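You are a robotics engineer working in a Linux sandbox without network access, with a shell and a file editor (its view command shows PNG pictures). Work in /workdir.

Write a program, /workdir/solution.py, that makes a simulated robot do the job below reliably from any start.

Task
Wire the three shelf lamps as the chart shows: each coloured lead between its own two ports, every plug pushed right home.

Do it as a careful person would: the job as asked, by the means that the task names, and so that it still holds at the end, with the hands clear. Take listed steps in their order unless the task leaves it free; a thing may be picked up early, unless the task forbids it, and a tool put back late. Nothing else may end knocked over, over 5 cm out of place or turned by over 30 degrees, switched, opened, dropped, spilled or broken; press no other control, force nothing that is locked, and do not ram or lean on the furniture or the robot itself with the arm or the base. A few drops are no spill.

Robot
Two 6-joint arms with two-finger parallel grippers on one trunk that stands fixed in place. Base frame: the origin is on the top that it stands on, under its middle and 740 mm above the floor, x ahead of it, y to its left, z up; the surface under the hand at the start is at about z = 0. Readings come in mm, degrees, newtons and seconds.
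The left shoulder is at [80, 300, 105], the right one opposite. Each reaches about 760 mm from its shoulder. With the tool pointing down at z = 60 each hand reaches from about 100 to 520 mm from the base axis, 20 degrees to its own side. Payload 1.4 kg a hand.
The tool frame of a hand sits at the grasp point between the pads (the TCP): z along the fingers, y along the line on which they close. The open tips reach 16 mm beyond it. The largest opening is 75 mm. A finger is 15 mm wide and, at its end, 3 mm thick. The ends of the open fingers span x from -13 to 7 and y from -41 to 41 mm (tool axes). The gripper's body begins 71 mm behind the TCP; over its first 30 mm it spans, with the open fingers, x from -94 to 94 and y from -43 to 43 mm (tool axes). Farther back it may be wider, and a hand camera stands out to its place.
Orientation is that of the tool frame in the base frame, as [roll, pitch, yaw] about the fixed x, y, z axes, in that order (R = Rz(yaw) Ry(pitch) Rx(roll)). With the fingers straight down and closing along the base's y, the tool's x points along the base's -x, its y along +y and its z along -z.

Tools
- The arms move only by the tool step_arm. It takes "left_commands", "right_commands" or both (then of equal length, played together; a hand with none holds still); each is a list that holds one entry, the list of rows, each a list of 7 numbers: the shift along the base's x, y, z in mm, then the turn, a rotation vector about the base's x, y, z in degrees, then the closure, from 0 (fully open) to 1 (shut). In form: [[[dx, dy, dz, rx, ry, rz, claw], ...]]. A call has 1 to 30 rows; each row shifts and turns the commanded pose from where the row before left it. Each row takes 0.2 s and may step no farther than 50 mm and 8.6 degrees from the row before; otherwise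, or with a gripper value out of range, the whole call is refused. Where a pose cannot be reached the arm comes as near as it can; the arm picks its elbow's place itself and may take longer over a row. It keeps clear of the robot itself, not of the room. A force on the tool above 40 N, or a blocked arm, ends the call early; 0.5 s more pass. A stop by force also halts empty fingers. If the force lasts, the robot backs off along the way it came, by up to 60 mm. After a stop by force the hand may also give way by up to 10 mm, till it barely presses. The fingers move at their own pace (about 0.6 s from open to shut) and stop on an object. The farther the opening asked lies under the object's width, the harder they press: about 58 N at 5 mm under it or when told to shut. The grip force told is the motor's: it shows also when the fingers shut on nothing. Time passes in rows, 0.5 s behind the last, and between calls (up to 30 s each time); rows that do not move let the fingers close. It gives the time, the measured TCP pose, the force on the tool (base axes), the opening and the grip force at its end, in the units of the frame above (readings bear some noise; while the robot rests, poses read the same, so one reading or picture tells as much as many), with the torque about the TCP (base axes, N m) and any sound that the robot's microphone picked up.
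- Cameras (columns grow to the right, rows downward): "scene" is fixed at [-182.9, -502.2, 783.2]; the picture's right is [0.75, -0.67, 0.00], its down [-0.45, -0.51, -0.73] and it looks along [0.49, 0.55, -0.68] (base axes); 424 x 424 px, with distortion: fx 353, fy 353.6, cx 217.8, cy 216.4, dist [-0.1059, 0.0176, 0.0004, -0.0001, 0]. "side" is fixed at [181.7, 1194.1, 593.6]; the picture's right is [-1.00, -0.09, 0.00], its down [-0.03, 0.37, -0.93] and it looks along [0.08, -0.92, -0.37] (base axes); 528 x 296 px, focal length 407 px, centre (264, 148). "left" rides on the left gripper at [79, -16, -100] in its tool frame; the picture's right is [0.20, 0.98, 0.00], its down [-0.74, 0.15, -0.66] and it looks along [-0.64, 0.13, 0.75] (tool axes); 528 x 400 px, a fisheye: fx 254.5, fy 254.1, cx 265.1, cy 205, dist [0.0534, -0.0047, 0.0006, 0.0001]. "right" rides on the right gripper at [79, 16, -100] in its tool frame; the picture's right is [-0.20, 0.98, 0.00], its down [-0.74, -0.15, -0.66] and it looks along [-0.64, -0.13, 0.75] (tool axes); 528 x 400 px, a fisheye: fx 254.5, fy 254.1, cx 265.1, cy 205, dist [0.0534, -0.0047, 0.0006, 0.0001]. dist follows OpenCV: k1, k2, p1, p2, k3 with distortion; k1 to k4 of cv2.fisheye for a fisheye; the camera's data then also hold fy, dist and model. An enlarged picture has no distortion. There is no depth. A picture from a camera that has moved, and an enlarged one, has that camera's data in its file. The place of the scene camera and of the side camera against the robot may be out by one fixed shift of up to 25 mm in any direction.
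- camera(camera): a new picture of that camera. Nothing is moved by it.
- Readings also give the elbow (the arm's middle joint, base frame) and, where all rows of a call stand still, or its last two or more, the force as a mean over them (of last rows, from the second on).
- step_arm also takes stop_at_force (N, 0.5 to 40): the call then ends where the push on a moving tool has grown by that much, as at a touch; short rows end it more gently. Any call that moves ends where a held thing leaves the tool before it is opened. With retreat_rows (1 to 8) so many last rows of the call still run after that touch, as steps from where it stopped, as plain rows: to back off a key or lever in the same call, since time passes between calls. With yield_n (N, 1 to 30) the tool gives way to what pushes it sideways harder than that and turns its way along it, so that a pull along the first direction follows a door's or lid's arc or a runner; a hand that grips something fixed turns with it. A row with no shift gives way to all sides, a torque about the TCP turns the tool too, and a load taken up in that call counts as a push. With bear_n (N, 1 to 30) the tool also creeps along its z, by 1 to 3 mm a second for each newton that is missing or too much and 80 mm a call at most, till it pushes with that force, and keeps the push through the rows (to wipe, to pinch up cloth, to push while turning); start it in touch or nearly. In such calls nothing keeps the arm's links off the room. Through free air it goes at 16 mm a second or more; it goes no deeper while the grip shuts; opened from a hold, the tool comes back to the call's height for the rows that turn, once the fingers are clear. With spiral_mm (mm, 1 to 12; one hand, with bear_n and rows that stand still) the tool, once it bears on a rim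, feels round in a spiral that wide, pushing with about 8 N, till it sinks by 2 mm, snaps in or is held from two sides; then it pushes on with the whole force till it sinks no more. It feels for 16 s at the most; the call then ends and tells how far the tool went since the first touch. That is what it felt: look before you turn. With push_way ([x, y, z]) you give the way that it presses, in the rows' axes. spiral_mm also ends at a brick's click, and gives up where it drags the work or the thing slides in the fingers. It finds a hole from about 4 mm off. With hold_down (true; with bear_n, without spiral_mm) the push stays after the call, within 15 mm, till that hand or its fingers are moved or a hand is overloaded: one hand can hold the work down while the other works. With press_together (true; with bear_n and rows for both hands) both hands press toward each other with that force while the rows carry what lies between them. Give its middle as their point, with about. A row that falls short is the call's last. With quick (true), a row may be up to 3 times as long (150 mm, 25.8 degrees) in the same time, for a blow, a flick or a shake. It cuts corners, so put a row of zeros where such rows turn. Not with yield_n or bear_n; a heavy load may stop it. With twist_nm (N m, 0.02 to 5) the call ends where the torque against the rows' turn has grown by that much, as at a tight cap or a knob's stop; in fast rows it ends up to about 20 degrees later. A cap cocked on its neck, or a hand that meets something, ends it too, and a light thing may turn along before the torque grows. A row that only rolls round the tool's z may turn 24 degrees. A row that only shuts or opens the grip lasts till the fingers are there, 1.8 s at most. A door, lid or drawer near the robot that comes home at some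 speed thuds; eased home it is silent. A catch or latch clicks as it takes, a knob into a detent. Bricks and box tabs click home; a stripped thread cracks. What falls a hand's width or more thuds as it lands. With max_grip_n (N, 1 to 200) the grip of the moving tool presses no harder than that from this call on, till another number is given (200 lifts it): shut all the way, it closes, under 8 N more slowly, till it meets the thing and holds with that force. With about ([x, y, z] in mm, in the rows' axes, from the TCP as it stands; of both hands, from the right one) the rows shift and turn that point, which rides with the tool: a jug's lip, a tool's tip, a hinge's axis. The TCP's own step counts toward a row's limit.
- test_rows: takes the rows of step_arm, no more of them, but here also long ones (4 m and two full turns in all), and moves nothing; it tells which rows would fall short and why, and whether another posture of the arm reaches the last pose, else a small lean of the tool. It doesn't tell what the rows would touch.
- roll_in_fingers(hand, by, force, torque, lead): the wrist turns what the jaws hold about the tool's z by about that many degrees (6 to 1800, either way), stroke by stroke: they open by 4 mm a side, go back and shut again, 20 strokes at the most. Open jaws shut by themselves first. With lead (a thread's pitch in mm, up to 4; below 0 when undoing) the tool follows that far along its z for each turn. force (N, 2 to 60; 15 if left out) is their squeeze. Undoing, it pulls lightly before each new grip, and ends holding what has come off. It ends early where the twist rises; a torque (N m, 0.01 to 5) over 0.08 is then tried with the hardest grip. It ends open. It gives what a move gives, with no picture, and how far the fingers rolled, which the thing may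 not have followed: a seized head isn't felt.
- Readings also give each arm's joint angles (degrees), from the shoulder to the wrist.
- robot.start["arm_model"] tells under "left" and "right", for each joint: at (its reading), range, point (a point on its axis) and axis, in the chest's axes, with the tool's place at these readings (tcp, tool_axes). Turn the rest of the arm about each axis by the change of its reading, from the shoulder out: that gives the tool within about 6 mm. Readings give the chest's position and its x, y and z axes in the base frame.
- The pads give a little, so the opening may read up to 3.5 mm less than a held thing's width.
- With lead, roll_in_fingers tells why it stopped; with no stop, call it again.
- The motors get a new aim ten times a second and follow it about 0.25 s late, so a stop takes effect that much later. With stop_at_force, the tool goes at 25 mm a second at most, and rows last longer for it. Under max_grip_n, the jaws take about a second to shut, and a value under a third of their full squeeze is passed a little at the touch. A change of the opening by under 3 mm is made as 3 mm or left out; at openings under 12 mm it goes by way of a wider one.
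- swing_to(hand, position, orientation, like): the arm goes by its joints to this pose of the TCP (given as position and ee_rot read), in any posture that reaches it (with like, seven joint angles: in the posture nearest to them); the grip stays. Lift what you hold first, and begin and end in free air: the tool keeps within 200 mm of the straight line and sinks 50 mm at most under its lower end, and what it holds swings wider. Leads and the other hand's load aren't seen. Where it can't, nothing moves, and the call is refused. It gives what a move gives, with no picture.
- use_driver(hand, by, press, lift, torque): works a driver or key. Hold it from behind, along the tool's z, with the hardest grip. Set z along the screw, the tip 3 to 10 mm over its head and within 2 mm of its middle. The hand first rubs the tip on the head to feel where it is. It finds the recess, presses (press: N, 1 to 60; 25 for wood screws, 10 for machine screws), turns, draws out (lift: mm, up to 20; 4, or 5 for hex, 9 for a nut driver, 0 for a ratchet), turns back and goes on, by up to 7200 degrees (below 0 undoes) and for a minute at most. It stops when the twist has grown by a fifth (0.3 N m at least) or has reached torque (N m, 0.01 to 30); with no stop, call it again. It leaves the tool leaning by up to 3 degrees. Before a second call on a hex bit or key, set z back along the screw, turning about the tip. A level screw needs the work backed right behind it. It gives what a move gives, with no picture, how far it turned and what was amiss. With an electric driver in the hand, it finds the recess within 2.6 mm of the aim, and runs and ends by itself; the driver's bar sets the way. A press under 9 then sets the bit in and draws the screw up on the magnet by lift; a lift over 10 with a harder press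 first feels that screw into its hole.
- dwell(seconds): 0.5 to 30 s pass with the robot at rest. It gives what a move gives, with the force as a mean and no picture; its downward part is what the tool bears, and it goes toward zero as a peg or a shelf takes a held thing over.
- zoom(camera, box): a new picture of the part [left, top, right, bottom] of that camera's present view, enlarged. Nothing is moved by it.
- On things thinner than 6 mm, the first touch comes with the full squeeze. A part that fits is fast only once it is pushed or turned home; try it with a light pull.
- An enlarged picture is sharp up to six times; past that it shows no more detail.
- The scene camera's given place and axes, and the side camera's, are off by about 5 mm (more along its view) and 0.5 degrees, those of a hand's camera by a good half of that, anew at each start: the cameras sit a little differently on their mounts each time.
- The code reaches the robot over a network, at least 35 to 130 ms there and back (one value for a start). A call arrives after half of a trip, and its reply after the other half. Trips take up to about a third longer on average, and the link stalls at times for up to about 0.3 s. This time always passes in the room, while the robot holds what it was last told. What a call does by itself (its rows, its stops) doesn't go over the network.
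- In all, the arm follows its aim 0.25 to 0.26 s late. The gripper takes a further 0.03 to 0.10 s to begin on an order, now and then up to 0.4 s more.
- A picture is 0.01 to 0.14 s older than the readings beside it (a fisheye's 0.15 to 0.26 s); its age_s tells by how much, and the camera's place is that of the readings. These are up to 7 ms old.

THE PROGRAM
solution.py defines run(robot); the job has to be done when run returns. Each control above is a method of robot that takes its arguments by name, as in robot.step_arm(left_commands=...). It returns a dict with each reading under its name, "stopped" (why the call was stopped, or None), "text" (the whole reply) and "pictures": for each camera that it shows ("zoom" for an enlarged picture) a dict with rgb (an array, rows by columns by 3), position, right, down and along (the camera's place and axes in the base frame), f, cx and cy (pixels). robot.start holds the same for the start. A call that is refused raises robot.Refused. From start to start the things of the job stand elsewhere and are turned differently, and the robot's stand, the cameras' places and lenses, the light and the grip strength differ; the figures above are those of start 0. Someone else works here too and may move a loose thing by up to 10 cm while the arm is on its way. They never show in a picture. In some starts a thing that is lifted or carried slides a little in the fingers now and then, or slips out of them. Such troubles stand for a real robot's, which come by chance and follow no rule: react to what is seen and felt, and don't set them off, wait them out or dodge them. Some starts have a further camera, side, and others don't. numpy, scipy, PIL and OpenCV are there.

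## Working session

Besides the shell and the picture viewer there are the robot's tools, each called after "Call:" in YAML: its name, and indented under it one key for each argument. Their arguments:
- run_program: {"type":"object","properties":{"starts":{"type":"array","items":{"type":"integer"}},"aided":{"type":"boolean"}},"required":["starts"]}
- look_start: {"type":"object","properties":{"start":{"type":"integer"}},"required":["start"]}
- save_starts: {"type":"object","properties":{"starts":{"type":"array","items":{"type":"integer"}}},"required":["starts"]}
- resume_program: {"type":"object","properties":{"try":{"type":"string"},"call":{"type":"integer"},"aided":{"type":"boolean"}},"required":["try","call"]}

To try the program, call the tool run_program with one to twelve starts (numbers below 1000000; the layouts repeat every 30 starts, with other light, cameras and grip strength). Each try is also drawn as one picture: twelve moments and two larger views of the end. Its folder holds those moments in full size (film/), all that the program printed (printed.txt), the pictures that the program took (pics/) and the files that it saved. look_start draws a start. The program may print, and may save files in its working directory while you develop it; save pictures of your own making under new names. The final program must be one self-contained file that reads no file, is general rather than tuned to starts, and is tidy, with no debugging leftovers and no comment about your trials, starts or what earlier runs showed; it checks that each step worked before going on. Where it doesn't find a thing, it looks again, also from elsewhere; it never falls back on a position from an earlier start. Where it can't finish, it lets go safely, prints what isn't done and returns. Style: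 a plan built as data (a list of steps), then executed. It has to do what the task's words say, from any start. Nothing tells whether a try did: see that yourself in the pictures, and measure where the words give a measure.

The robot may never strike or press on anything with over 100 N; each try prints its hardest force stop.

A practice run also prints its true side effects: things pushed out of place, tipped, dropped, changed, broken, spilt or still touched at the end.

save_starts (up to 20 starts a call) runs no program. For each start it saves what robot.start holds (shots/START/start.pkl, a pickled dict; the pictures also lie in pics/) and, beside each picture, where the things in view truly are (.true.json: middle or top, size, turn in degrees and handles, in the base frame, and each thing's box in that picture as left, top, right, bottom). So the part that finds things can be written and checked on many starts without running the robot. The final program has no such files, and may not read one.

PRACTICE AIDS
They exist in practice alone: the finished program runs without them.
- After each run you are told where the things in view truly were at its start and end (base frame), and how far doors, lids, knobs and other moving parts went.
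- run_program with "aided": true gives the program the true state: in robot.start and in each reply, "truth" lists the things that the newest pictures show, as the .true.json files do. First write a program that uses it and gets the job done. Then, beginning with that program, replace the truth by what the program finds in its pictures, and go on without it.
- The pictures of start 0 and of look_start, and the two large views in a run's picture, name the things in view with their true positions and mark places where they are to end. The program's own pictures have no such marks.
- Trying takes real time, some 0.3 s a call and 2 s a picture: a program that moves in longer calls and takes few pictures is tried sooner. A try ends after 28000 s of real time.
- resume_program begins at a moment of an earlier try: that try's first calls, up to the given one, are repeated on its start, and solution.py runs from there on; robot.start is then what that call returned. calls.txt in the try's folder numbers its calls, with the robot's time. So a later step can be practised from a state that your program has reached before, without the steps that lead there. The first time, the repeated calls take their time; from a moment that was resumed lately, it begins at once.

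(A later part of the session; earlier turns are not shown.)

Call:
resume_program:
  try: "036_start126270"
  call: 283
  aided: true

```text
start 126270: the program ran to its end; ended at 970 s after 325 calls; force stops 1, the hardest at 40 N; side effects: none; picture: runs/038_start126270/film.png
truly, at the start (base frame, mm): red lead middle [256.0, 151.0, 3.0]; red barrel plug middle [349.0, 230.0, 7.0], turned -71.0 degrees; red barrel plug middle [378.0, 145.0, 7.0], turned -71.0 degrees; blue lead middle [191.0, 348.0, 3.0]; blue barrel plug middle [313.0, 355.0, 7.0], turned -109.0 degrees; blue barrel plug middle [284.0, 269.0, 7.0], turned -109.0 degrees; yellow lead middle [240.0, -303.0, 3.0]; yellow barrel plug middle [362.0, -291.0, 7.0], turned -106.0 degrees; yellow barrel plug middle [337.0, -378.0, 7.0], turned -106.0 degrees; black lead middle [187.0, 9.0, 4.0]; black barrel plug middle [309.0, -5.0, 7.0], turned -116.0 degrees; black barrel plug middle [267.0, -83.0, 7.0], turned -118.0 degrees; orange lead middle [273.0, -13.0, 3.0]; orange barrel plug middle [389.0, 28.0, 7.0], turned -93.0 degrees; orange barrel plug middle [385.0, -62.0, 7.0], turned -93.0 degrees; wiring chart middle [633.0, -34.0, 178.0], turned -92.0 degrees
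truly, at the end (base frame, mm): red lead middle [321.0, 288.0, 15.0]; red barrel plug middle [427.0, 360.0, 34.0], turned -89.0 degrees; red barrel plug middle [427.0, 267.0, 34.0], turned -90.0 degrees; blue lead middle [356.0, 158.0, 26.0]; blue barrel plug middle [427.0, 26.0, 34.0], turned -92.0 degrees; blue barrel plug middle [427.0, 223.0, 35.0], turned -91.0 degrees; yellow lead middle [323.0, -122.0, 19.0]; yellow barrel plug middle [427.0, -15.0, 34.0], turned -90.0 degrees; yellow barrel plug middle [427.0, -200.0, 33.0], turned -91.0 degrees; black lead middle [339.0, 69.0, 18.0]; black barrel plug middle [427.0, -55.0, 34.0], turned 89.0 degrees; black barrel plug middle [427.0, 125.0, 34.0], turned 91.0 degrees; orange lead middle [331.0, -186.0, 16.0]; orange barrel plug middle [427.0, -95.0, 34.0], turned -90.0 degrees; orange barrel plug middle [427.0, -315.0, 34.0], turned -91.0 degrees
Could not put a blue plug into dimmer out: something holds the hand back from dimmer out.
[]
```

```bash
cd /workdir; ls; wc -l src/*.py; cat dev/mk.sh; grep -n "way back" runs/038_start126270/log.txt | head
```

```text
dev
pics
runs
shots
solution.py
src
src_v1
src_v2
src_v3
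src_v4
src_v5
src_v6
src_v7
src_v8
start0
   193 src/a_base.py
   128 src/b_board.py
    32 src/bb_chart.py
    57 src/c_hand.py
   377 src/d_plug.py
   254 src/e_arm.py
    87 src/f_room.py
   762 src/h_job.py
    50 src/i_plan.py
  1940 total
cd /workdir; cat $(LC_ALL=C ls src/*.py) > dev/all.py
grep -v '#dbg$' dev/all.py > dev/S.py
if [ "$1" = final ]; then cp dev/S.py solution.py; elif [ "$1" = dbg ]; then cat dev/all.py dev/dbg.py $2 > solution.py; fi
17:    0 c16   way back 5
```

```bash
cd /workdir; cat src/a_base.py src/b_board.py
```

```text
"""Wire the three shelf lamps as the chart shows.

Units are mm, degrees and newtons. Poses are 4 x 4 matrices in the board's frame: the origin lies
on the table under the splitter's IN port, x points into the boxes, y to the left and z up.
"""
from collections import Counter, namedtuple
from contextlib import suppress
from itertools import combinations, islice, permutations, product, takewhile

import cv2
import numpy as np
from scipy.optimize import linear_sum_assignment
from scipy.spatial.transform import Rotation

X, Y, Z = np.eye(3)


class Trouble(Exception):
    """A step did not work out."""


class Hidden(Trouble):
    """A plug can't be brought into sight."""


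class Stopped(Trouble):
    """A move ended before its last row."""

    def __init__(self, why, text=""):
        super().__init__(why)
        self.text = text


class Short(Stopped):
    """The arm can get no farther on its way."""


# ---------------------------------------------------------------- geometry

def unit(v):
    return v / (np.linalg.norm(v, axis=-1, keepdims=True) + 1e-12)


def turn(vector):
    return cv2.Rodrigues(np.radians(np.asarray(vector, float)))[0]


def turn_of(matrix):
    return Rotation.from_matrix(matrix).as_rotvec(degrees=True)


def pose(place=(0, 0, 0), axes=np.eye(3)):
    result = np.eye(4)
    result[:3, :3], result[:3, 3] = axes, place
    return result


def inverse(frame):
    return pose(-frame[:3, 3] @ frame[:3, :3], frame[:3, :3].T)


def carry(frame, points):
    return np.asarray(points, float) @ frame[:3, :3].T + frame[:3, 3]


def twist(step):
    """The pose that a shift and a rotation vector, six numbers in all, stand for."""
    return pose(step[:3], turn(step[3:]))


def twist_of(frame):
    return np.r_[frame[:3, 3], turn_of(frame[:3, :3])]


def shifted(frame, by):
    return pose(frame[:3, 3] + by, frame[:3, :3])


def blend(a, b, share):
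    axes = turn(share * turn_of(b[:3, :3] @ a[:3, :3].T)) @ a[:3, :3]
    return pose(a[:3, 3] + share * (b[:3, 3] - a[:3, 3]), axes)


def squared_up(axes):
    u, _, v = np.linalg.svd(axes)
    return u @ v


def heading_of(frame):
    return np.degrees(np.arctan2(frame[1, 0], frame[0, 0]))


def distance(a, b):
    return np.linalg.norm(a[:2] - b[:2])


def bell(value, width):
    return np.exp(-0.5 * (value / width) ** 2)


def wrapped(angle):
    return (angle + 180) % 360 - 180


def solve(errors, x, spread, outlier=None, rounds=4):
    """Least squares with a prior of zero mean on x. Gives x and its information matrix."""
    x, prior = np.array(x, float), np.diag(1 / np.square(spread, dtype=float))
    for _ in range(rounds):
        e = errors(x)
        slope = np.stack([(errors(x + step) - e) / 1e-3 for step in np.eye(len(x)) * 1e-3], 1)
        weight = np.ones(len(e)) if outlier is None else 1 / (1 + (e / outlier) ** 2)
        information = slope.T @ (slope * weight[:, None]) + prior
        x -= np.linalg.solve(information, slope.T @ (weight * e) + prior @ x)
    return x, information


# ---------------------------------------------------------------- pictures

class View:
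    """A picture with its lens. `frame` is the camera's pose: x right, y down, z along the view."""

    def __init__(self, picture, frame=None):
        self.rgb = picture["rgb"].astype(np.float32)
        self.focal = np.array([picture["f"], picture.get("fy", picture["f"])])
        self.centre = np.array([picture["cx"], picture["cy"]]) - 0.5
        self.fisheye = picture["dist"] if picture.get("model") == "fisheye" else None
        self.size = np.array(self.rgb.shape[1::-1])
        self.frame = frame
        self.grey = cv2.GaussianBlur(self.rgb.mean(2), (0, 0), 0.5)
        self.root = cv2.GaussianBlur(np.sqrt(self.rgb + 4), (0, 0), 0.8)
        self.hidden = np.zeros(self.rgb.shape[:2], np.float32)
        if self.fisheye is not None:
            columns, rows = np.meshgrid(*map(np.arange, self.size))
            self.hidden[np.hypot(columns - self.centre[0], rows - self.centre[1]) > 256] = 1

    def project(self, points, frame=None):
        frame = self.frame if frame is None else frame
        ray = (points - frame[:3, 3]) @ frame[:3, :3]
        if self.fisheye is None:
            flat = ray[..., :2] / np.maximum(ray[..., 2:], 1e-3)
        else:
            out = np.hypot(ray[..., 0], ray[..., 1]) + 1e-9
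            angle = np.arctan2(out, ray[..., 2])
            angle = angle * np.polyval([*self.fisheye[::-1], 1], angle ** 2)
            flat = ray[..., :2] * (angle / out)[..., None]
        return flat * self.focal + self.centre

    def sample(self, image, pixels, outside=None):
        grid = np.clip(pixels, -9, 9999).astype(np.float32).reshape(-1, pixels.shape[-2], 2)
        border = cv2.BORDER_REPLICATE if outside is None else cv2.BORDER_CONSTANT
        values = cv2.remap(image, grid, None, cv2.INTER_LINEAR, borderMode=border,
                           borderValue=outside or 0)
        return values.reshape(pixels.shape[:-1] + image.shape[2:])

    def shows(self, pixels):
        return self.sample(self.hidden, pixels, outside=1) < 0.01

    def scale(self, points, frame=None):
        """Pixels to a millimetre at these points."""
        frame = self.frame if frame is None else frame
        ray = points - frame[:3, 3]
        depth = ray @ frame[:3, 2] if self.fisheye is None else np.linalg.norm(ray, axis=-1)
        return self.focal[0] / np.maximum(depth, 10)

    def normals(self, points, along, outward, frame=None):
        """The pixels of outline points and the outline's outward directions in the picture."""
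        pixels = self.project(points, frame)
        across = unit(self.project(points + 0.1 * along, frame) - pixels)[:, ::-1] * [1, -1]
        side = ((self.project(points + 0.1 * outward, frame) - pixels) * across).sum(1)
        return pixels, across * np.sign(side)[:, None]

    def edges(self, image, pixels, across, reach):
        """The nearest strong edges along these directions, and their strengths.

        In a grey image only rises count, in a colour image any change.
        """
        steps = np.arange(-np.ceil(reach) - 1.5, np.ceil(reach) + 1.6, 0.5)
        lines = pixels[:, None] + steps[:, None] * across[:, None]
        along = (across[:, ::-1] * [1, -1])[:, None]
        profile = sum(self.sample(image, lines + k * along) for k in (-1.5, -0.5, 0.5, 1.5)) / 4
        rise, steps = profile[:, 2:] - profile[:, :-2], steps[1:-1]
        rise = np.linalg.norm(rise, axis=2) if rise.ndim == 3 else rise
        peak = (rise[:, 1:-1] >= rise[:, :-2]) & (rise[:, 1:-1] >= rise[:, 2:])
        best = (peak * rise[:, 1:-1] * np.exp(-0.5 * (steps[1:-1] / reach) ** 2)).argmax(1)
        each = np.arange(len(best))
        before, at, after = (rise[each, best + k] for k in range(3))
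        offset = steps[best + 1] + 0.5 * summit(before, at, after)
        return pixels + offset[:, None] * across, at * peak[each, best]


def summit(before, at, after):
    """Where the parabola through three evenly spaced values peaks."""
    return np.clip(0.5 * (before - after) / (before - 2 * at + after - 1e-9), -1, 1)


# ---------------------------------------------------------------- the board

PORT_Z = 34.0
PORTS = {"power out": 335, "dimmer in": 242, "dimmer out": 198, "brass lamp": 100, "splitter in": 0,
         "splitter 1": -40, "splitter 2": -80, "splitter 3": -120, "white lamp": -225,
         "green lamp": -340}
BOXES = [((0, y - half, 11.2), (62, y + half, 62), 4.3) for y, half in
         ((335, 37.2), (220, 47.5), (100, 27.5), (-60, 85), (-225, 27.5), (-340, 27.5))]
PLANK = ((0.4, -400, 0), (70, 390, 11.6), 1.0)
Fix = namedtuple("Fix", "frame information share ports")


def port_place(port):
    return np.array([0, PORTS[port], PORT_Z])


def board_edges(spacing=4):
    """Points on the rounded edges of the boxes: core point, direction, side, radius, box."""
    rows = []
    for index, (low, high, radius) in enumerate(BOXES + [PLANK]):
        middle, half = np.add(low, high) / 2, np.subtract(high, low) / 2 - radius
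        for axis, along in enumerate(np.eye(3)):
            count = max(1, int(2 * half[axis] / spacing))
            for signs in ((1, 1), (1, -1), (-1, 1), (-1, -1)):
                side = np.insert(signs, axis, 0)
                for share in (2 * np.arange(count) + 1) / count - 1:
                    rows.append([*middle + half * (side + 0.94 * share * along), *along, *side, radius, index])
    return np.array(rows)


BOARD_EDGES = board_edges()


def board_outline(eye):
    """The outline of the board from this place: points, their directions, outward directions."""
    core, along, side, radius, owner = np.split(BOARD_EDGES, [3, 6, 9, 10], axis=1)
    outward = unit(np.cross(along, core - eye))
    outward *= np.sign((outward * side).sum(1, keepdims=True))
    points = core + radius * outward
    seen = (outward * side > -1e-9).all(1)
    for index, (low, high, _) in enumerate(BOXES + [PLANK]):
        a, b = ((np.add(corner, inset) - eye) / (points - eye + 1e-9) for corner, inset in ((low, .8), (high, -.8)))
        enter, leave = np.minimum(a, b).max(1), np.maximum(a, b).min(1)
        seen &= (enter >= leave) | (enter >= 1) | (owner[:, 0] == index)
    return points[seen], along[seen], outward[seen]


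def find_hole(view, frame, place, reach):
    """The pixel of the port's hole within this many mm of its expected place, or None."""
    pitch, rim = 0.25, 22
    half = int(reach / pitch) + rim
    y, z = np.meshgrid(*[np.arange(-half, half + 1) * pitch] * 2)
    patch = view.sample(view.grey, view.project(place + np.stack([0 * y, y, z], -1), frame))
    radius = np.hypot(*np.meshgrid(*[np.arange(-rim, rim + 1) * pitch] * 2)).astype(np.float32)
    disc = np.clip((radius - 3.0) / 0.8, -0.5, 0.5)
    ring = np.exp(-0.5 * ((radius - 3.3) / 0.45) ** 2) - np.float32(0.3) * (radius < 2.8)
    score = np.maximum(*(cv2.matchTemplate(patch, form, cv2.TM_CCOEFF_NORMED) for form in (disc, ring)))
    _, best, _, (a, b) = cv2.minMaxLoc(score)
    if best < 0.7 or min(a, b) == 0 or max(a, b) == len(score) - 1:
        return None
    offset = np.array([a + summit(*score[b, a - 1:a + 2]), b + summit(*score[b - 1:b + 2, a])])
    return view.project(place + np.r_[0, (offset + rim - half) * pitch], frame)


def fit_board(view, guess, empty, reaches=(8, 5, 3, 2), spread=(4, 4, 4, 1, 1, 1)):
    """The camera's pose from the board's outline and the holes of the empty ports."""
    x, information, share, holes = np.zeros(6), None, 0, {}
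    for reach in reaches:
        frame = guess @ twist(x)
        points, along, outward = board_outline(frame[:3, 3])
        pixels, across = view.normals(points, along, outward, frame)
        keep = view.shows(pixels + 3 * across) & view.shows(pixels - 3 * across)
        keep &= view.scale(points, frame) > 0.6
        if keep.sum() < 30:
            return None
        points, across = points[keep], across[keep]
        found, strength = view.edges(view.root, pixels[keep], across, reach)
        weight = (strength > 0.3) / 1.2
        holes = {}
        for port in empty:
            place = port_place(port)
            scale = view.scale(place, frame)
            if scale > 0.9 and view.shows(view.project(place + 3.5 * np.array([Y, -Y, Z, -Z]), frame)).all():
                hole = find_hole(view, frame, place, max(1.5, reach / scale))
                if hole is not None:
                    holes[port] = hole
        places = np.reshape([port_place(port) for port in holes], (-1, 3))
        centres = np.reshape(list(holes.values()), (-1, 2))

        def errors(step):
            trial = guess @ twist(step)
            outline = ((view.project(points, trial) - found) * across).sum(1) * weight
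            return np.r_[outline, np.tile((view.project(places, trial) - centres).ravel(), 12)]

        x, information = solve(errors, x, spread, outlier=reach / 5)
        share = np.mean((np.abs(errors(x)[:len(points)]) < 0.8) & (weight > 0))
    return Fix(guess @ twist(x), information, share, list(holes))


def search_board(view):
    """The camera's pose when the board may stand anywhere along the table."""
    blurred = cv2.GaussianBlur(view.root, (0, 0), 1.5)
    gx, gy = (cv2.Sobel(blurred, cv2.CV_32F, *order) / 8 for order in ((1, 0), (0, 1)))
    tensor = np.dstack([(gx * gx - gy * gy).sum(2), 2 * (gx * gy).sum(2)])
    tensor /= np.linalg.norm(tensor, axis=2, keepdims=True) + 0.15 ** 2
    tensor[view.hidden > 0] = 0
    guesses = []
    for y in np.arange(-260, 261, 5):
        points, along, outward = board_outline(view.frame[:3, 3] + Y * y)
        near = view.scale(points - Y * y) > 0.6
        points, along, outward = points[near], along[near], outward[near]
        steps = np.arange(-60, 61, 3)
        for yaw in np.arange(-10, 11, 2) if near.sum() > 30 else ():
            frame = pose(view.frame[:3, 3] + Y * y, turn(Z * yaw) @ view.frame[:3, :3])
            _, across = view.normals(points, along, outward, frame)
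            doubled = np.stack([across[:, 0] ** 2 - across[:, 1] ** 2, 2 * across.prod(1)], 1)
            seen = view.sample(tensor, view.project(points - steps[:, None, None] * X, frame), outside=0)
            scores = (seen * doubled).sum((1, 2))
            guesses.append((scores.max(), shifted(frame, X * steps[scores.argmax()])))
    frames = []
    for _, frame in sorted(guesses, key=lambda guess: -guess[0]):
        if len(frames) < 10 and all(np.abs(twist_of(inverse(other) @ frame) / [15, 15, 15, 4, 4, 4]).max() > 1
                                    for other in frames):
            frames.append(frame)
    fixes = [fit_board(view, frame, PORTS, (12, 8, 6, 4, 3, 2), (10, 10, 10, 3, 3, 3)) for frame in frames]
    return max(filter(None, fixes), key=lambda fix: fix.share + 0.1 * len(fix.ports), default=None)
```

```bash
cd /workdir; cat src/bb_chart.py src/c_hand.py src/d_plug.py
```

```text
# ---------------------------------------------------------------- the chart

CHART_FOOT, CHART_UP = np.array([104, 0, 98]), np.array([0.5, 0, 0.866])
INKS = {"red": (0.28, 0.9, 1), "orange": (0.12, 0.58, 1), "yellow": (0.05, 0.25, 1), "blue": (1, 0.8, 0.38),
        "black": (0.9, 0.93, 1)}        # how much red, green and blue light each ink takes away


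def chart_readings(view):
    """Count what lines across the chart's wires say: the colours at the ports, from left to right.

    The chart draws the ports in a row, in the order that they have on the board. Just under that
    row a line crosses one wire to a port, and so each colour twice.
    """
    names, readings = list(INKS) * 2, Counter()
    inks = unit(np.array([INKS[name] for name in names]))
    y, up = np.meshgrid(np.arange(360, -360, -1), np.arange(90, 240, 2))
    for slant in np.linspace(-0.09, 0.09, 7):
        pixels = view.project(CHART_FOOT + y[..., None] * Y + (up + slant * y)[..., None] * CHART_UP)
        light = cv2.GaussianBlur(np.log(view.sample(view.rgb, pixels) + 3), (5, 1), 1.0)
        paper = cv2.morphologyEx(light, cv2.MORPH_CLOSE, np.ones((1, 15), np.uint8))
        ink = cv2.blur(paper - light, (3, 1))
        strength, white = ink.max(2), paper.min(2)
        wires = (strength > 0.18) & (strength == cv2.dilate(strength, np.ones((1, 11), np.uint8)))
        wires &= (white > np.percentile(white, 90) - 0.45) & view.shows(pixels)
        for row in np.flatnonzero(wires.sum(1) == len(PORTS)):
            match = unit(ink[row, wires[row]]) @ inks.T
            wire, chosen = linear_sum_assignment(-match)
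            if (match[wire, chosen] > np.maximum(0.96, match.max(1) - 0.02)).all():
                readings[tuple(names[k] for k in chosen)] += 1
    return readings


# ---------------------------------------------------------------- the hand

FINGER_OUTLINE = np.array([(-52.4, 0, -47.3), (-6.3, 0, 15.9), (5.9, 0, 15.7), (6.1, 2.7, 15.8),
                           (6.2, 7.6, -11.7), (6.4, 20.4, -42.5)])
FINGER_STRETCHES = ((0.3, 0.95, 12), (0.2, 0.8, 4), (0.3, 0.7, 6), (0.1, 0.85, 10), (0.1, 0.7, 8))    # from, to, points
FINGER_PARTS = [[(6, 0, 16), (6, 2.7, 16), (-6.3, 0, 16), (-6.3, 2.7, 16), (6, 0, -12), (6, 7.6, -12), (-27, 0, -12)],
                [(6, 0, -12), (6, 7.6, -12), (-27, 0, -12), (6.5, 22, -43), (7, 23, -62), (7, 0, -62),
                 (-60, 0, -56), (-30, 19, -50)]]
PALM = [(8, -44, -56), (8, 44, -56), (-20, -44, -64), (-20, 44, -64), (14, -44, -84), (14, 44, -84)]


def camera_mount(side):
    sign = 1 if side == "left" else -1
    right, along = np.array([0.2032 * sign, 0.979, 0]), np.array([-0.643, 0.1335 * sign, 0.754])
    return pose((78.8, -16.4 * sign, -100.2), squared_up(np.column_stack([right, np.cross(along, right), along])))


def on_finger(points, gap, sign):
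    return (np.array(points, float) + Y * gap / 2) * [1, sign, 1]


def hand_cover(view, mount, gap, margin):
    """The mask of the pixels that the hand itself takes up, widened by a margin in mm."""
    mask = np.zeros(view.hidden.shape, np.uint8)
    for corners in [on_finger(part, gap, sign) for part in FINGER_PARTS for sign in (1, -1)] + [np.array(PALM, float)]:
        shares = np.linspace(0, 1, 5)[:, None, None, None]
        points = (shares * corners[:, None] + (1 - shares) * corners).reshape(-1, 3)
        pixels = np.clip(view.project(points, mount), -5000, 5000).round().astype(np.int32)
        cv2.fillConvexPoly(mask, cv2.convexHull(pixels), 1)
    size = 2 * round(margin * view.focal[0] / 130) + 1
    return cv2.dilate(mask, cv2.getStructuringElement(cv2.MORPH_ELLIPSE, (size, size))).astype(np.float32)


def fit_mount(view, mount):
    """The camera's pose on the hand from the outline of the open fingers, and the share that fits."""
    points, along, outward = [], [], []
    for sign in (1, -1):
        corners = on_finger(FINGER_OUTLINE, 75, sign)
        for k, (first, last, count) in enumerate(FINGER_STRETCHES):
            for share in np.linspace(first, last, count):
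                points.append(corners[k] + share * (corners[k + 1] - corners[k]))
                along.append(unit(corners[k + 1] - corners[k]))
                outward.append(Z if k == 2 else Y * sign * (1 if k > 2 else -1))
    points, along, outward = map(np.array, (points, along, outward))
    x, zoom = np.zeros(6), view.focal[0] / 254
    for reach in (14, 10, 6, 4, 2):
        pixels, across = view.normals(points, along, outward, mount @ twist(x))
        found, strength = view.edges(view.grey, pixels, across, reach * zoom)
        weight = ((strength > 2) & view.shows(pixels)) / (0.4 * zoom)

        def errors(step):
            return ((view.project(points, mount @ twist(step)) - found) * across).sum(1) * weight

        x, _ = solve(errors, x, (3, 3, 4, 0.25, 0.25, 0.25), outlier=reach / 2)
    return mount @ twist(x), np.mean((np.abs(errors(x)) < 2) & (weight > 0))


# ---------------------------------------------------------------- the plugs
# A plug's frame lies in the middle of its body's front face, with x toward the tip.

BODY, RADIUS, BARREL, SLEEVE = 26.0, 6.4, 10.0, 10.0
AXIS_Z = 6.5
PLUG_REACHES = (4, 2.5, 1.5, 1, 0.6)        # how far the edges of a plug are looked for, round by round
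HUES = {"red": (8, 22), "orange": (-49, 17), "yellow": (-88, 19), "blue": (135, 30)}     # against the table
COLOURS = [*HUES, "black"]


class Plug:
    def __init__(self, colour, frame, score):
        self.colour, self.frame, self.score = colour, frame, score

    @property
    def middle(self):
        return middle_of(self.frame)


def lying(place, heading):
    return pose((place[0], place[1], AXIS_Z), turn(Z * heading))


def middle_of(frame):
    return carry(frame, -X * BODY / 2)


def crosses(eye, points, back, front, radius):
    """Whether the rays from the eye through these points meet a cylinder on the plug's axis."""
    rays = points - eye
    slope = rays[:, 1:] / np.where(np.abs(rays[:, :1]) < 1e-6, 1e-6, rays[:, :1])
    x = np.clip(eye[0] - slope @ eye[1:] / (slope ** 2).sum(1), back, front)
    return np.linalg.norm(eye[1:] + (x - eye[0])[:, None] * slope, axis=1) < radius


def plug_outline(eye):
    """The outline of body and sleeve from this place in the plug's frame, as in board_outline."""
    sideways = unit(np.cross(X, eye))
    toward = np.cross(sideways, X)
    x = np.r_[np.linspace(-1.5, 2 - BODY, 10), -BODY - np.linspace(2, 9, 5)][:, None]
    radius = np.interp(-x, (BODY - 1, BODY, BODY + SLEEVE), (RADIUS, 4.0, 2.8))
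    tilt = np.minimum(radius / (eye @ toward), 0.99)
    angles = np.radians(np.arange(0, 360, 12))[:, None]
    radial = np.cos(angles) * sideways + np.sin(angles) * toward
    parts = []
    for sign, end, rounding in ((1, 0, 0.4), (-1, -BODY, 1.0)):
        outward = sign * sideways * np.sqrt(1 - tilt ** 2) + toward * tilt
        parts.append(np.hstack([X * x + radius * outward, X + 0 * x, outward]))
        core, along = X * (end - sign * rounding) + radial * (RADIUS - rounding), np.cross(X, radial)
        outward = unit(np.cross(along, core - eye))
        outward *= np.sign((outward * (radial + sign * X)).sum(1, keepdims=True))
        on_rim = np.minimum((outward * radial).sum(1), sign * outward[:, 0]) >= 0
        parts.append(np.hstack([core + rounding * outward, along, outward])[on_rim])
    points, along, outward = np.split(np.vstack(parts), 3, axis=1)
    clear = ~np.any([crosses(eye, points + 0.8 * outward, *part) for part in (
        (0.3 - BODY, -0.3, RADIUS), (-BODY - SLEEVE, -BODY, 3.4), (-BODY - 30, -BODY - SLEEVE, 3), (0, BARREL, 3))], 0)
    return points[clear], along[clear], outward[clear]


def tints(rgb):
    """Redness and blueness against green, and brightness, all as logarithms."""
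    red, green, blue = np.moveaxis(np.log(rgb + 3), -1, 0)
    return np.stack([1.5 * (red - green), blue - green, green], -1)


def ramp(values, none, full):
    return np.clip((values - none) / (full - none), 0, 1).astype(np.float32)


def table_grid(view, z, pitch):
    """The places in front of the board that the picture shows well enough, and their pixels."""
    eye = view.frame[:3, 3]
    x, y = np.meshgrid(np.arange(-420, -5, pitch), eye[1] + np.arange(-400, 400, pitch))
    places = np.stack([x, y, 0 * x + z], -1)
    pixels = view.project(places)
    good = view.shows(pixels) & (np.abs(y) < 630) & (view.scale(places) > 0.6) & (unit(eye - places)[..., 2] > 0.2)
    return places[good], pixels[good]


def colour_maps(view, table):
    """For each colour of lead, how far every pixel may be of it, and how far it surely is.

    The two differ under a cable that crosses it, and for black, which is hard to tell from its
    shadow. A gleam is a pale streak in a strong colour, and is given the colour around it.
    """
    tint = tints(cv2.GaussianBlur(view.rgb, (0, 0), 0.8)) - table
    scale = view.focal[0] / max(100, 1.2 * view.frame[2, 3])

    def closed(image, width):
        return cv2.morphologyEx(image, cv2.MORPH_CLOSE, np.ones((2 * int(width * scale / 2) + 1,) * 2, np.uint8))

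    chroma, darkness = tint[..., :2], closed(tint[..., 2], 24) - tint[..., 2]
    strength = np.linalg.norm(chroma, axis=2)
    gleam = (closed(strength, 8) > np.maximum(strength + 0.08, 0.7)) & (strength > 0.15)
    gleam &= closed(tint[..., 2], 8) - tint[..., 2] < 0.1
    around = cv2.GaussianBlur(np.dstack([chroma, 1 + 0 * strength]) * strength[..., None] ** 4, (0, 0), 2 * scale)
    chroma = np.where(gleam[..., None], around[..., :2] / (around[..., 2:] + 1e-6), chroma)
    strength, hue = np.linalg.norm(chroma, axis=2), np.degrees(np.arctan2(chroma[..., 1], chroma[..., 0]))
    vivid, grey = ramp(strength, 0.3, 0.6), ramp(strength, 0.75, 0.55)
    maps = {colour: np.dstack([vivid * ramp(np.abs(wrapped(hue - middle)), width + 5, width - 5)] * 2)
            for colour, (middle, width) in HUES.items()}
    cool = ramp(cv2.GaussianBlur(chroma @ np.array([-0.56, 0.83]), (0, 0), 1.0), 0, 0.1)
    dark = grey * ramp(darkness + 0.25 * cool * ramp(darkness, 0.2, 0.5), 0.55, 0.9)
    dark = np.maximum(dark, closed(dark, 6) * cool * grey)
    maps["black"] = np.dstack([dark * (0.85 + 0.15 * cool), dark * (0.3 + 0.7 * cool)])
    for colour in COLOURS:
        crossing = cv2.dilate(np.max([maps[other][..., 1] for other in COLOURS if other != colour], 0), None)
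        maps[colour][..., 0] = np.maximum(maps[colour][..., 0], 0.9 * crossing * closed(maps[colour][..., 1], 9))
    return maps


def table_tint(view):
    _, pixels = table_grid(view, 0, 6)
    tint = tints(view.rgb[tuple(pixels.round().astype(int).T[::-1])])
    return np.median(tint[tint[:, 2] >= np.median(tint[:, 2])], 0)


def likeness(view, image, frame, shifts):
    """How well a plug in this frame, moved by each of these shifts, fills its outline in a colour map."""
    eye = carry(inverse(frame), view.frame[:3, 3])
    points, _, outward = plug_outline(eye)
    tail, nose = X * np.linspace(-BODY - 3, -BODY - 16, 8)[:, None], X * np.linspace(3, 16, 8)[:, None]
    tail, nose = (line[~crosses(eye, line, -BODY, 0, RADIUS + 1)] for line in (tail, nose))
    probes = np.vstack([points - 1.8 * outward, tail, points + 2.2 * outward, nose])
    inside = np.arange(len(probes)) < len(points) + len(tail)
    pixels = view.project(carry(frame, probes) + shifts[:, None])
    values, seen = view.sample(image, pixels), view.shows(pixels)
    means = [(values[..., k] * seen)[:, part].sum(1) / np.maximum(seen[:, part].sum(1), 0.8 * part.sum())
             for k, part in enumerate((inside, ~inside))]
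    return means[0] - means[1]


def find_plugs(view, colours):
    """The plugs of these colours that lie on the table in this picture."""
    places, pixels = table_grid(view, AXIS_Z, 2)
    rows, columns = pixels.round().astype(int).T[::-1]
    found, maps = [], view.maps
    for colour in colours:
        mask = (cv2.GaussianBlur(maps[colour][..., 0], (0, 0), 1.0) > 0.4).astype(np.uint8)
        depth = cv2.distanceTransform(mask, cv2.DIST_L2, 5)[rows, columns] / view.scale(places)
        left = np.flatnonzero((depth > 3.6) & (depth < 12))
        for _ in range(12):
            if not len(left):
                break
            seed = places[left[np.abs(depth[left] - 6.5).argmin()]]
            near = np.linalg.norm(places[left] - seed, axis=1) < 24
            shifts, left = places[left[near]] - seed, left[~near]
            trials = []
            for heading in range(0, 360, 10):
                frame = lying(seed, heading) @ pose(X * BODY / 2)
                scores = likeness(view, maps[colour], frame, shifts)
                trials.append((scores.max(), shifted(frame, shifts[scores.argmax()])))
            score, frame = max(trials, key=lambda trial: trial[0])
            whole = carry(frame, [(BARREL, 0, 0), (-BODY - SLEEVE - 6, 0, 0), (-BODY / 2, 0, 0)])
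            if score > 0.55 and view.shows(view.project(whole)).all():
                better, _ = fit_plug(view, frame, colour, (2, 2, 0.01, 0.01, 0.01, 5), (1.5, 1.5, 1))
                refit = likeness(view, maps[colour], better, np.zeros((1, 3)))[0]
                found.append(Plug(colour, better if refit > score - 0.08 else frame, max(score, refit)))
    plugs = []
    for plug in sorted(found, key=lambda plug: -plug.score):
        if plug.score > 0.62 and all(distance(plug.middle, other.middle) > (20 if other.colour == plug.colour else 9)
                                     for other in plugs):
            plugs.append(plug)
    return plugs


def refind_plug(view, guess, colour):
    """The frame of a lying plug that is expected close to this one, and how well it shows there."""
    shifts = np.array([(x, y, 0) for x in np.arange(-6, 6.1, 1.5) for y in np.arange(-6, 6.1, 1.5)])
    trials = []
    for angle in (0, -5, 5, -10, 10):
        frame = guess @ pose(-X * BODY / 2, turn(Z * angle)) @ pose(X * BODY / 2)
        scores = likeness(view, view.maps[colour], frame, shifts)
        scores = scores - 0.01 * np.linalg.norm(shifts, axis=1) - 0.003 * abs(angle)
        trials.append((scores.max(), shifted(frame, shifts[scores.argmax()])))
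    score, frame = max(trials, key=lambda trial: trial[0])
    better, _ = fit_plug(view, frame, colour, (2, 2, 0.01, 0.01, 0.01, 5), (1.5, 1, 0.6))
    refit = likeness(view, view.maps[colour], better, np.zeros((1, 3)))[0]
    return better if refit > score - 0.08 else frame, max(score, refit)


def fit_plug(view, guess, colour, spread, reaches=PLUG_REACHES):
    """The plug's frame from its outline, and the share of the outline that fits."""
    x, share = np.zeros(6), 0
    image = tints(cv2.GaussianBlur(view.rgb, (0, 0), 0.5 + view.scale(guess[:3, 3]) / 8))
    for reach in reaches:
        plug = guess @ twist(x)
        camera = inverse(plug) @ view.frame
        scale = view.scale(plug[:3, 3])
        inner = view.project(np.array([(along, side, 0) for along in np.linspace(-5, 5 - BODY, 6)
                                       for side in (-3, 0, 3)]), camera)
        points, along, outward = plug_outline(camera[:3, 3])
        pixels, across = view.normals(points, along, outward, camera)
        keep = view.shows(pixels)
        if keep.sum() < 8 or view.shows(inner).sum() < 3:
            return plug, 0
        own = np.median(view.sample(image, inner)[view.shows(inner)], 0)
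        unlike = np.linalg.norm((image - own) * [1, 1, 0.6 if colour == "black" else 0.1], axis=2).astype(np.float32)
        points, across = points[keep], across[keep]
        found, strength = view.edges(unlike, pixels[keep], across, max(1.5, reach * scale))
        weight = (strength > 0.02) / (0.15 * scale + 0.3)

        def errors(step):
            return ((view.project(points, inverse(guess @ twist(step)) @ view.frame) - found) * across).sum(1) * weight

        x, _ = solve(errors, x, spread, outlier=1 + reach)
        share = np.mean((np.abs(errors(x)) < 2) & (weight > 0))
    return guess @ twist(x), share


def fit_near_plug(view, guess, colour, spread):
    """As fit_plug, for a plug at the fingers, which is seen from behind and may be tilted.

    The lit back of a black plug hardly shows, which looks like a tilt; so that needs more to speak for it.
    """
    doubt, trials = 3 if colour == "black" else 1, []
    postures = ((0, 0), (-3, 0), (2, 10), (4, 20), (0, -10))
    for (rise, tilt), reaches in product(postures, (PLUG_REACHES[2:], PLUG_REACHES)):
        start = guess @ pose((-BODY / 2, 0, rise), turn(Y * tilt)) @ pose(X * BODY / 2)
        frame, share = fit_plug(view, start, colour, np.divide(spread, (1, 1, 1, 1, doubt, 1)), reaches)
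        change = twist_of(pose(X * BODY / 2) @ inverse(guess) @ frame @ pose(-X * BODY / 2))
        trials.append((share - np.linalg.norm(change * [0.02, 0.01, 0.01, 0, 0.012 * doubt, 0.005]), frame, share))
        if trials[-1][0] > 0.88:
            break
    return max(trials, key=lambda trial: trial[0])[1:]


def seated_frame(port, depth=0.0):
    return pose(port_place(port) + X * depth)


def find_in_port(view, port, colour):
    """The plug at a port in a picture from high over it, scored by how well it fits, or None.

    The plug's rear rim is measured against the front edges of the board. These go by tint, as brass gleams.
    """
    image = tints(cv2.GaussianBlur(view.rgb, (0, 0), 0.8)) * np.float32([3, 6, 1.5])
    for reach in (3, 1.5, 1):
        points, along, outward = board_outline(view.frame[:3, 3])
        near = (np.abs(points - port_place(port))[:, :2] < (5, 35)).all(1)
        near &= (along[:, 1] > 0.5) & (outward[:, 0] < -0.5)
        if near.any():
            pixels, across = view.normals(points[near], along[near], outward[near])
            scale = view.scale(points[near])
            found, strength = view.edges(image, pixels, across, reach * scale.mean())
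            misses = (((found - pixels) * across).sum(1) / scale)[view.shows(pixels) & (strength > 0.1)]
            view.frame = shifted(view.frame, X * (np.median(misses) if len(misses) > 3 else 0))
    cover = port_place(port) + [(x, y, RADIUS) for x in (-5, 40) for y in (-15, 15)]
    cv2.fillConvexPoly(view.hidden, cv2.convexHull(np.clip(view.project(cover), -3000, 3000).astype(np.int32)), 1)
    shifts = np.array([(x, y, 0) for x in np.arange(-10, 1.1) for y in np.arange(-9, 9.1)])
    scores = likeness(view, view.maps[colour], seated_frame(port), shifts) + 0.002 * shifts[:, 0]
    frame, share = fit_plug(view, shifted(seated_frame(port), shifts[scores.argmax()]), colour,
                            (3, 1, 0.3, 0.01, 0.5, 2), (3, 1.5, 1, 0.6))
    return Plug(colour, frame, share) if scores.max() > 0.35 else None


# ---------------------------------------------------------------- the cables

AROUND = np.stack(np.meshgrid(np.arange(-82, 26), np.arange(-56, 57), -2), -1)[:, :, 0].astype(float)
HOOP_HEIGHTS = (0, 10, 20, 30, 40)


def cable_mask(view, colour, places, width=3):
    pixels, eye = view.project(places), view.frame[:3, 3]
    mask = (view.sample(view.maps[colour][..., 1], pixels) > 0.5) & view.shows(pixels)
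    if colour == "black":
        mask &= eye[0] + (places[..., 0] - eye[0]) * eye[2] / (eye[2] - places[..., 2]) < -3
    return cv2.morphologyEx(mask.astype(np.uint8), cv2.MORPH_OPEN, np.ones((width, width), np.uint8)) > 0


def cables_around(view, frame, colour, tied):
    """Which of the places AROUND a plug have a cable lying on them, and which may have one in the air.

    The leads that are tied to a port stand off the table, and one picture doesn't tell how far.
    """
    eye = carry(inverse(frame), view.frame[:3, 3])
    low, high = np.zeros((2, *AROUND.shape[:2]), bool)
    for height in HOOP_HEIGHTS if tied else (0,):
        places = AROUND + Z * height
        body, tail, barrel = (crosses(eye, places.reshape(-1, 3), *part).reshape(low.shape) for part in (
            (-BODY - 2, 2, RADIUS + 2), (-BODY - 60, -BODY, 8), (0, BARREL + 3, 4.5)))
        for other in COLOURS:
            mask = cable_mask(view, other, carry(frame, places))
            mask &= ~(body | tail | barrel) if other == colour else True
            mask &= ~(barrel | body & (colour == "blue")) if other == "black" else True
            mask = cv2.morphologyEx(mask.astype(np.uint8), cv2.MORPH_OPEN, np.ones((3, 3), np.uint8)) > 0
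            low |= mask & (height == 0)
            high |= mask & (other in tied)
    return low, high


def ways_out(frame, cables, side):
    """Shifts that take a plug, once raked to this side, out from under the cables around it, the shortest first."""
    taken = np.any(cables, 0) | (carry(frame, AROUND)[..., 0] > 0)
    space = cv2.distanceTransform(np.uint8(~taken), cv2.DIST_L2, 5)
    axis = X * np.linspace(-BODY, BARREL, 10)[:, None] + Y * side
    for length, bearing in [(0, 0), *product(range(15, 46, 5), (90, -90, 180, 120, -120, 150, -150))]:
        shift = turn(Z * bearing) @ X * length
        columns, rows = (np.clip(axis + shift, AROUND[0, 0], AROUND[-1, -1]) - AROUND[0, 0])[:, :2].astype(int).T
        if space[rows, columns].min() > (11 if length else 8):
            yield frame[:3, :3] @ shift


def cable_on_top(view, frame, colour, tied):
    """Whether a lead that is tied to a port lies over this plug. Blue in the shade looks black."""
    others = tied - {colour} - ({"black"} if colour == "blue" else set())
    places = np.stack(np.meshgrid(np.arange(4 - BODY, BARREL, 0.5), np.arange(-4, 4.1, 0.5), RADIUS - 1), -1)[:, :, 0]
    on_body = places[..., 0] < -2
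    on_barrel = (np.abs(places[..., 1]) < 2.5) & ~on_body
    return any((cable_mask(view, other, carry(frame, places - 3 * Z * on_barrel[..., None]), 5)
                & (on_body | on_barrel & (other != "black"))).sum() > 30 for other in others)


def pulls(view, colour, spot, tail, tied):
    """Ways to move the plug at a spot into the open by its cable, the best first.

    Each is a frame on a free stretch of the cable and a shift that keeps clear of the tied leads.
    If the plug's frame is known, as `tail`, stretches come first that an arc from its rear runs into.
    """
    corner = np.array([spot[0] - 200, spot[1] - 200, 0])
    grid = corner + np.stack(np.meshgrid(np.arange(400), np.arange(400), 2.5, indexing="ij"), -1)[:, :, 0]
    own = cable_mask(view, colour, grid, 2)
    depth = cv2.distanceTransform(np.uint8(own), cv2.DIST_L2, 5)
    barred = np.any([grid[..., 0] > -30] + [cable_mask(view, other, grid + Z * height, 2)
                                            for other in tied - {colour} for height in HOOP_HEIGHTS[:4]], 0)
    taken = np.any([barred] + [cable_mask(view, other, grid, 2) for other in COLOURS if other != colour], 0)
    way, space, room = (cv2.distanceTransform(np.uint8(~mask), cv2.DIST_L2, 5)
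                        for mask in (barred, taken, taken | (depth > 4.5) | ~view.shows(view.project(grid))))

    def at(image, place):
        return image[tuple(np.clip(place - corner, 0, 399).astype(int)[:2])]

    costs = np.linalg.norm((grid - spot)[..., :2], axis=2) + 8 * np.maximum(0, 18 - room)
    costs[(depth < 1.5) | (room < 9)] = np.inf
    found = []
    for _ in range(16):
        cost, best = costs.min(), np.unravel_index(costs.argmin(), costs.shape)
        if np.isinf(cost):
            break
        away = np.linalg.norm(grid - grid[best], axis=2)
        costs[away < 12] = np.inf
        points = grid[(away < 10) & own]
        sizes, axes = np.linalg.eigh(np.cov(points[:, :2].T))
        if sizes[1] < max(18, 5 * sizes[0]):
            continue
        frame = lying(points.mean(0), np.degrees(np.arctan2(axes[1, 1], axes[0, 1])))
        place = frame[:3, 3] * [1, 1, 0]
        if tail is not None:
            back, side, _ = carry(inverse(tail), place) + X * (BODY + SLEEVE)
            bend = np.degrees(np.arctan2(-side, -back))
            cost += abs(bend) + abs(wrapped(2 * (heading_of(frame) - heading_of(tail) - 2 * bend)))
        for bearing, length in product(range(0, 360, 30), (40, 60, 80)):
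            shift = turn(Z * bearing) @ X * length
            trail = (place + shift - spot) * [1, 1, 0]
            gain = np.linalg.norm(trail) - distance(place, spot)
            if gain > 25 and all(at(way, place + share * shift) > 9 for share in np.linspace(0, 1, 12)):
                landing = spot + unit(trail) * gain
                total = 0.3 * cost - 3 * min(at(space, landing), 30) + 25 * unit(trail)[0] + max(0, -220 - landing[0])
                found.append((total, frame, shift))
    return [pull[1:] for pull in sorted(found, key=lambda pull: pull[0])]


def tugs_at(end, place, shift, spot):
    """Whether shifting a place on a cable, whose loose plug is at a spot, may tug at its seated end."""
    behind, aside = end[0] - place[0], abs(place[1] - end[1])
    slack = max(distance(place, end) + 15, 340 - distance(place, spot))
    return behind < 170 and aside < 25 + 0.3 * behind or distance(place + shift, end) > slack


def hoop_depth(ports, place):
    """How far a place lies inside the hoop that a lead is likely to make between two ports."""
    a, b = (port_place(port)[:2] for port in ports)
    t = np.linspace(0, 1, 25)[:, None]
    curve = a + (b - a) * t * t * (3 - 2 * t) - X[:2] * (45 + (720 - 1.1 * distance(a, b)) * t * (1 - t))
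    return cv2.pointPolygonTest(np.float32([a, *curve, b]), place[:2].tolist(), True)
```

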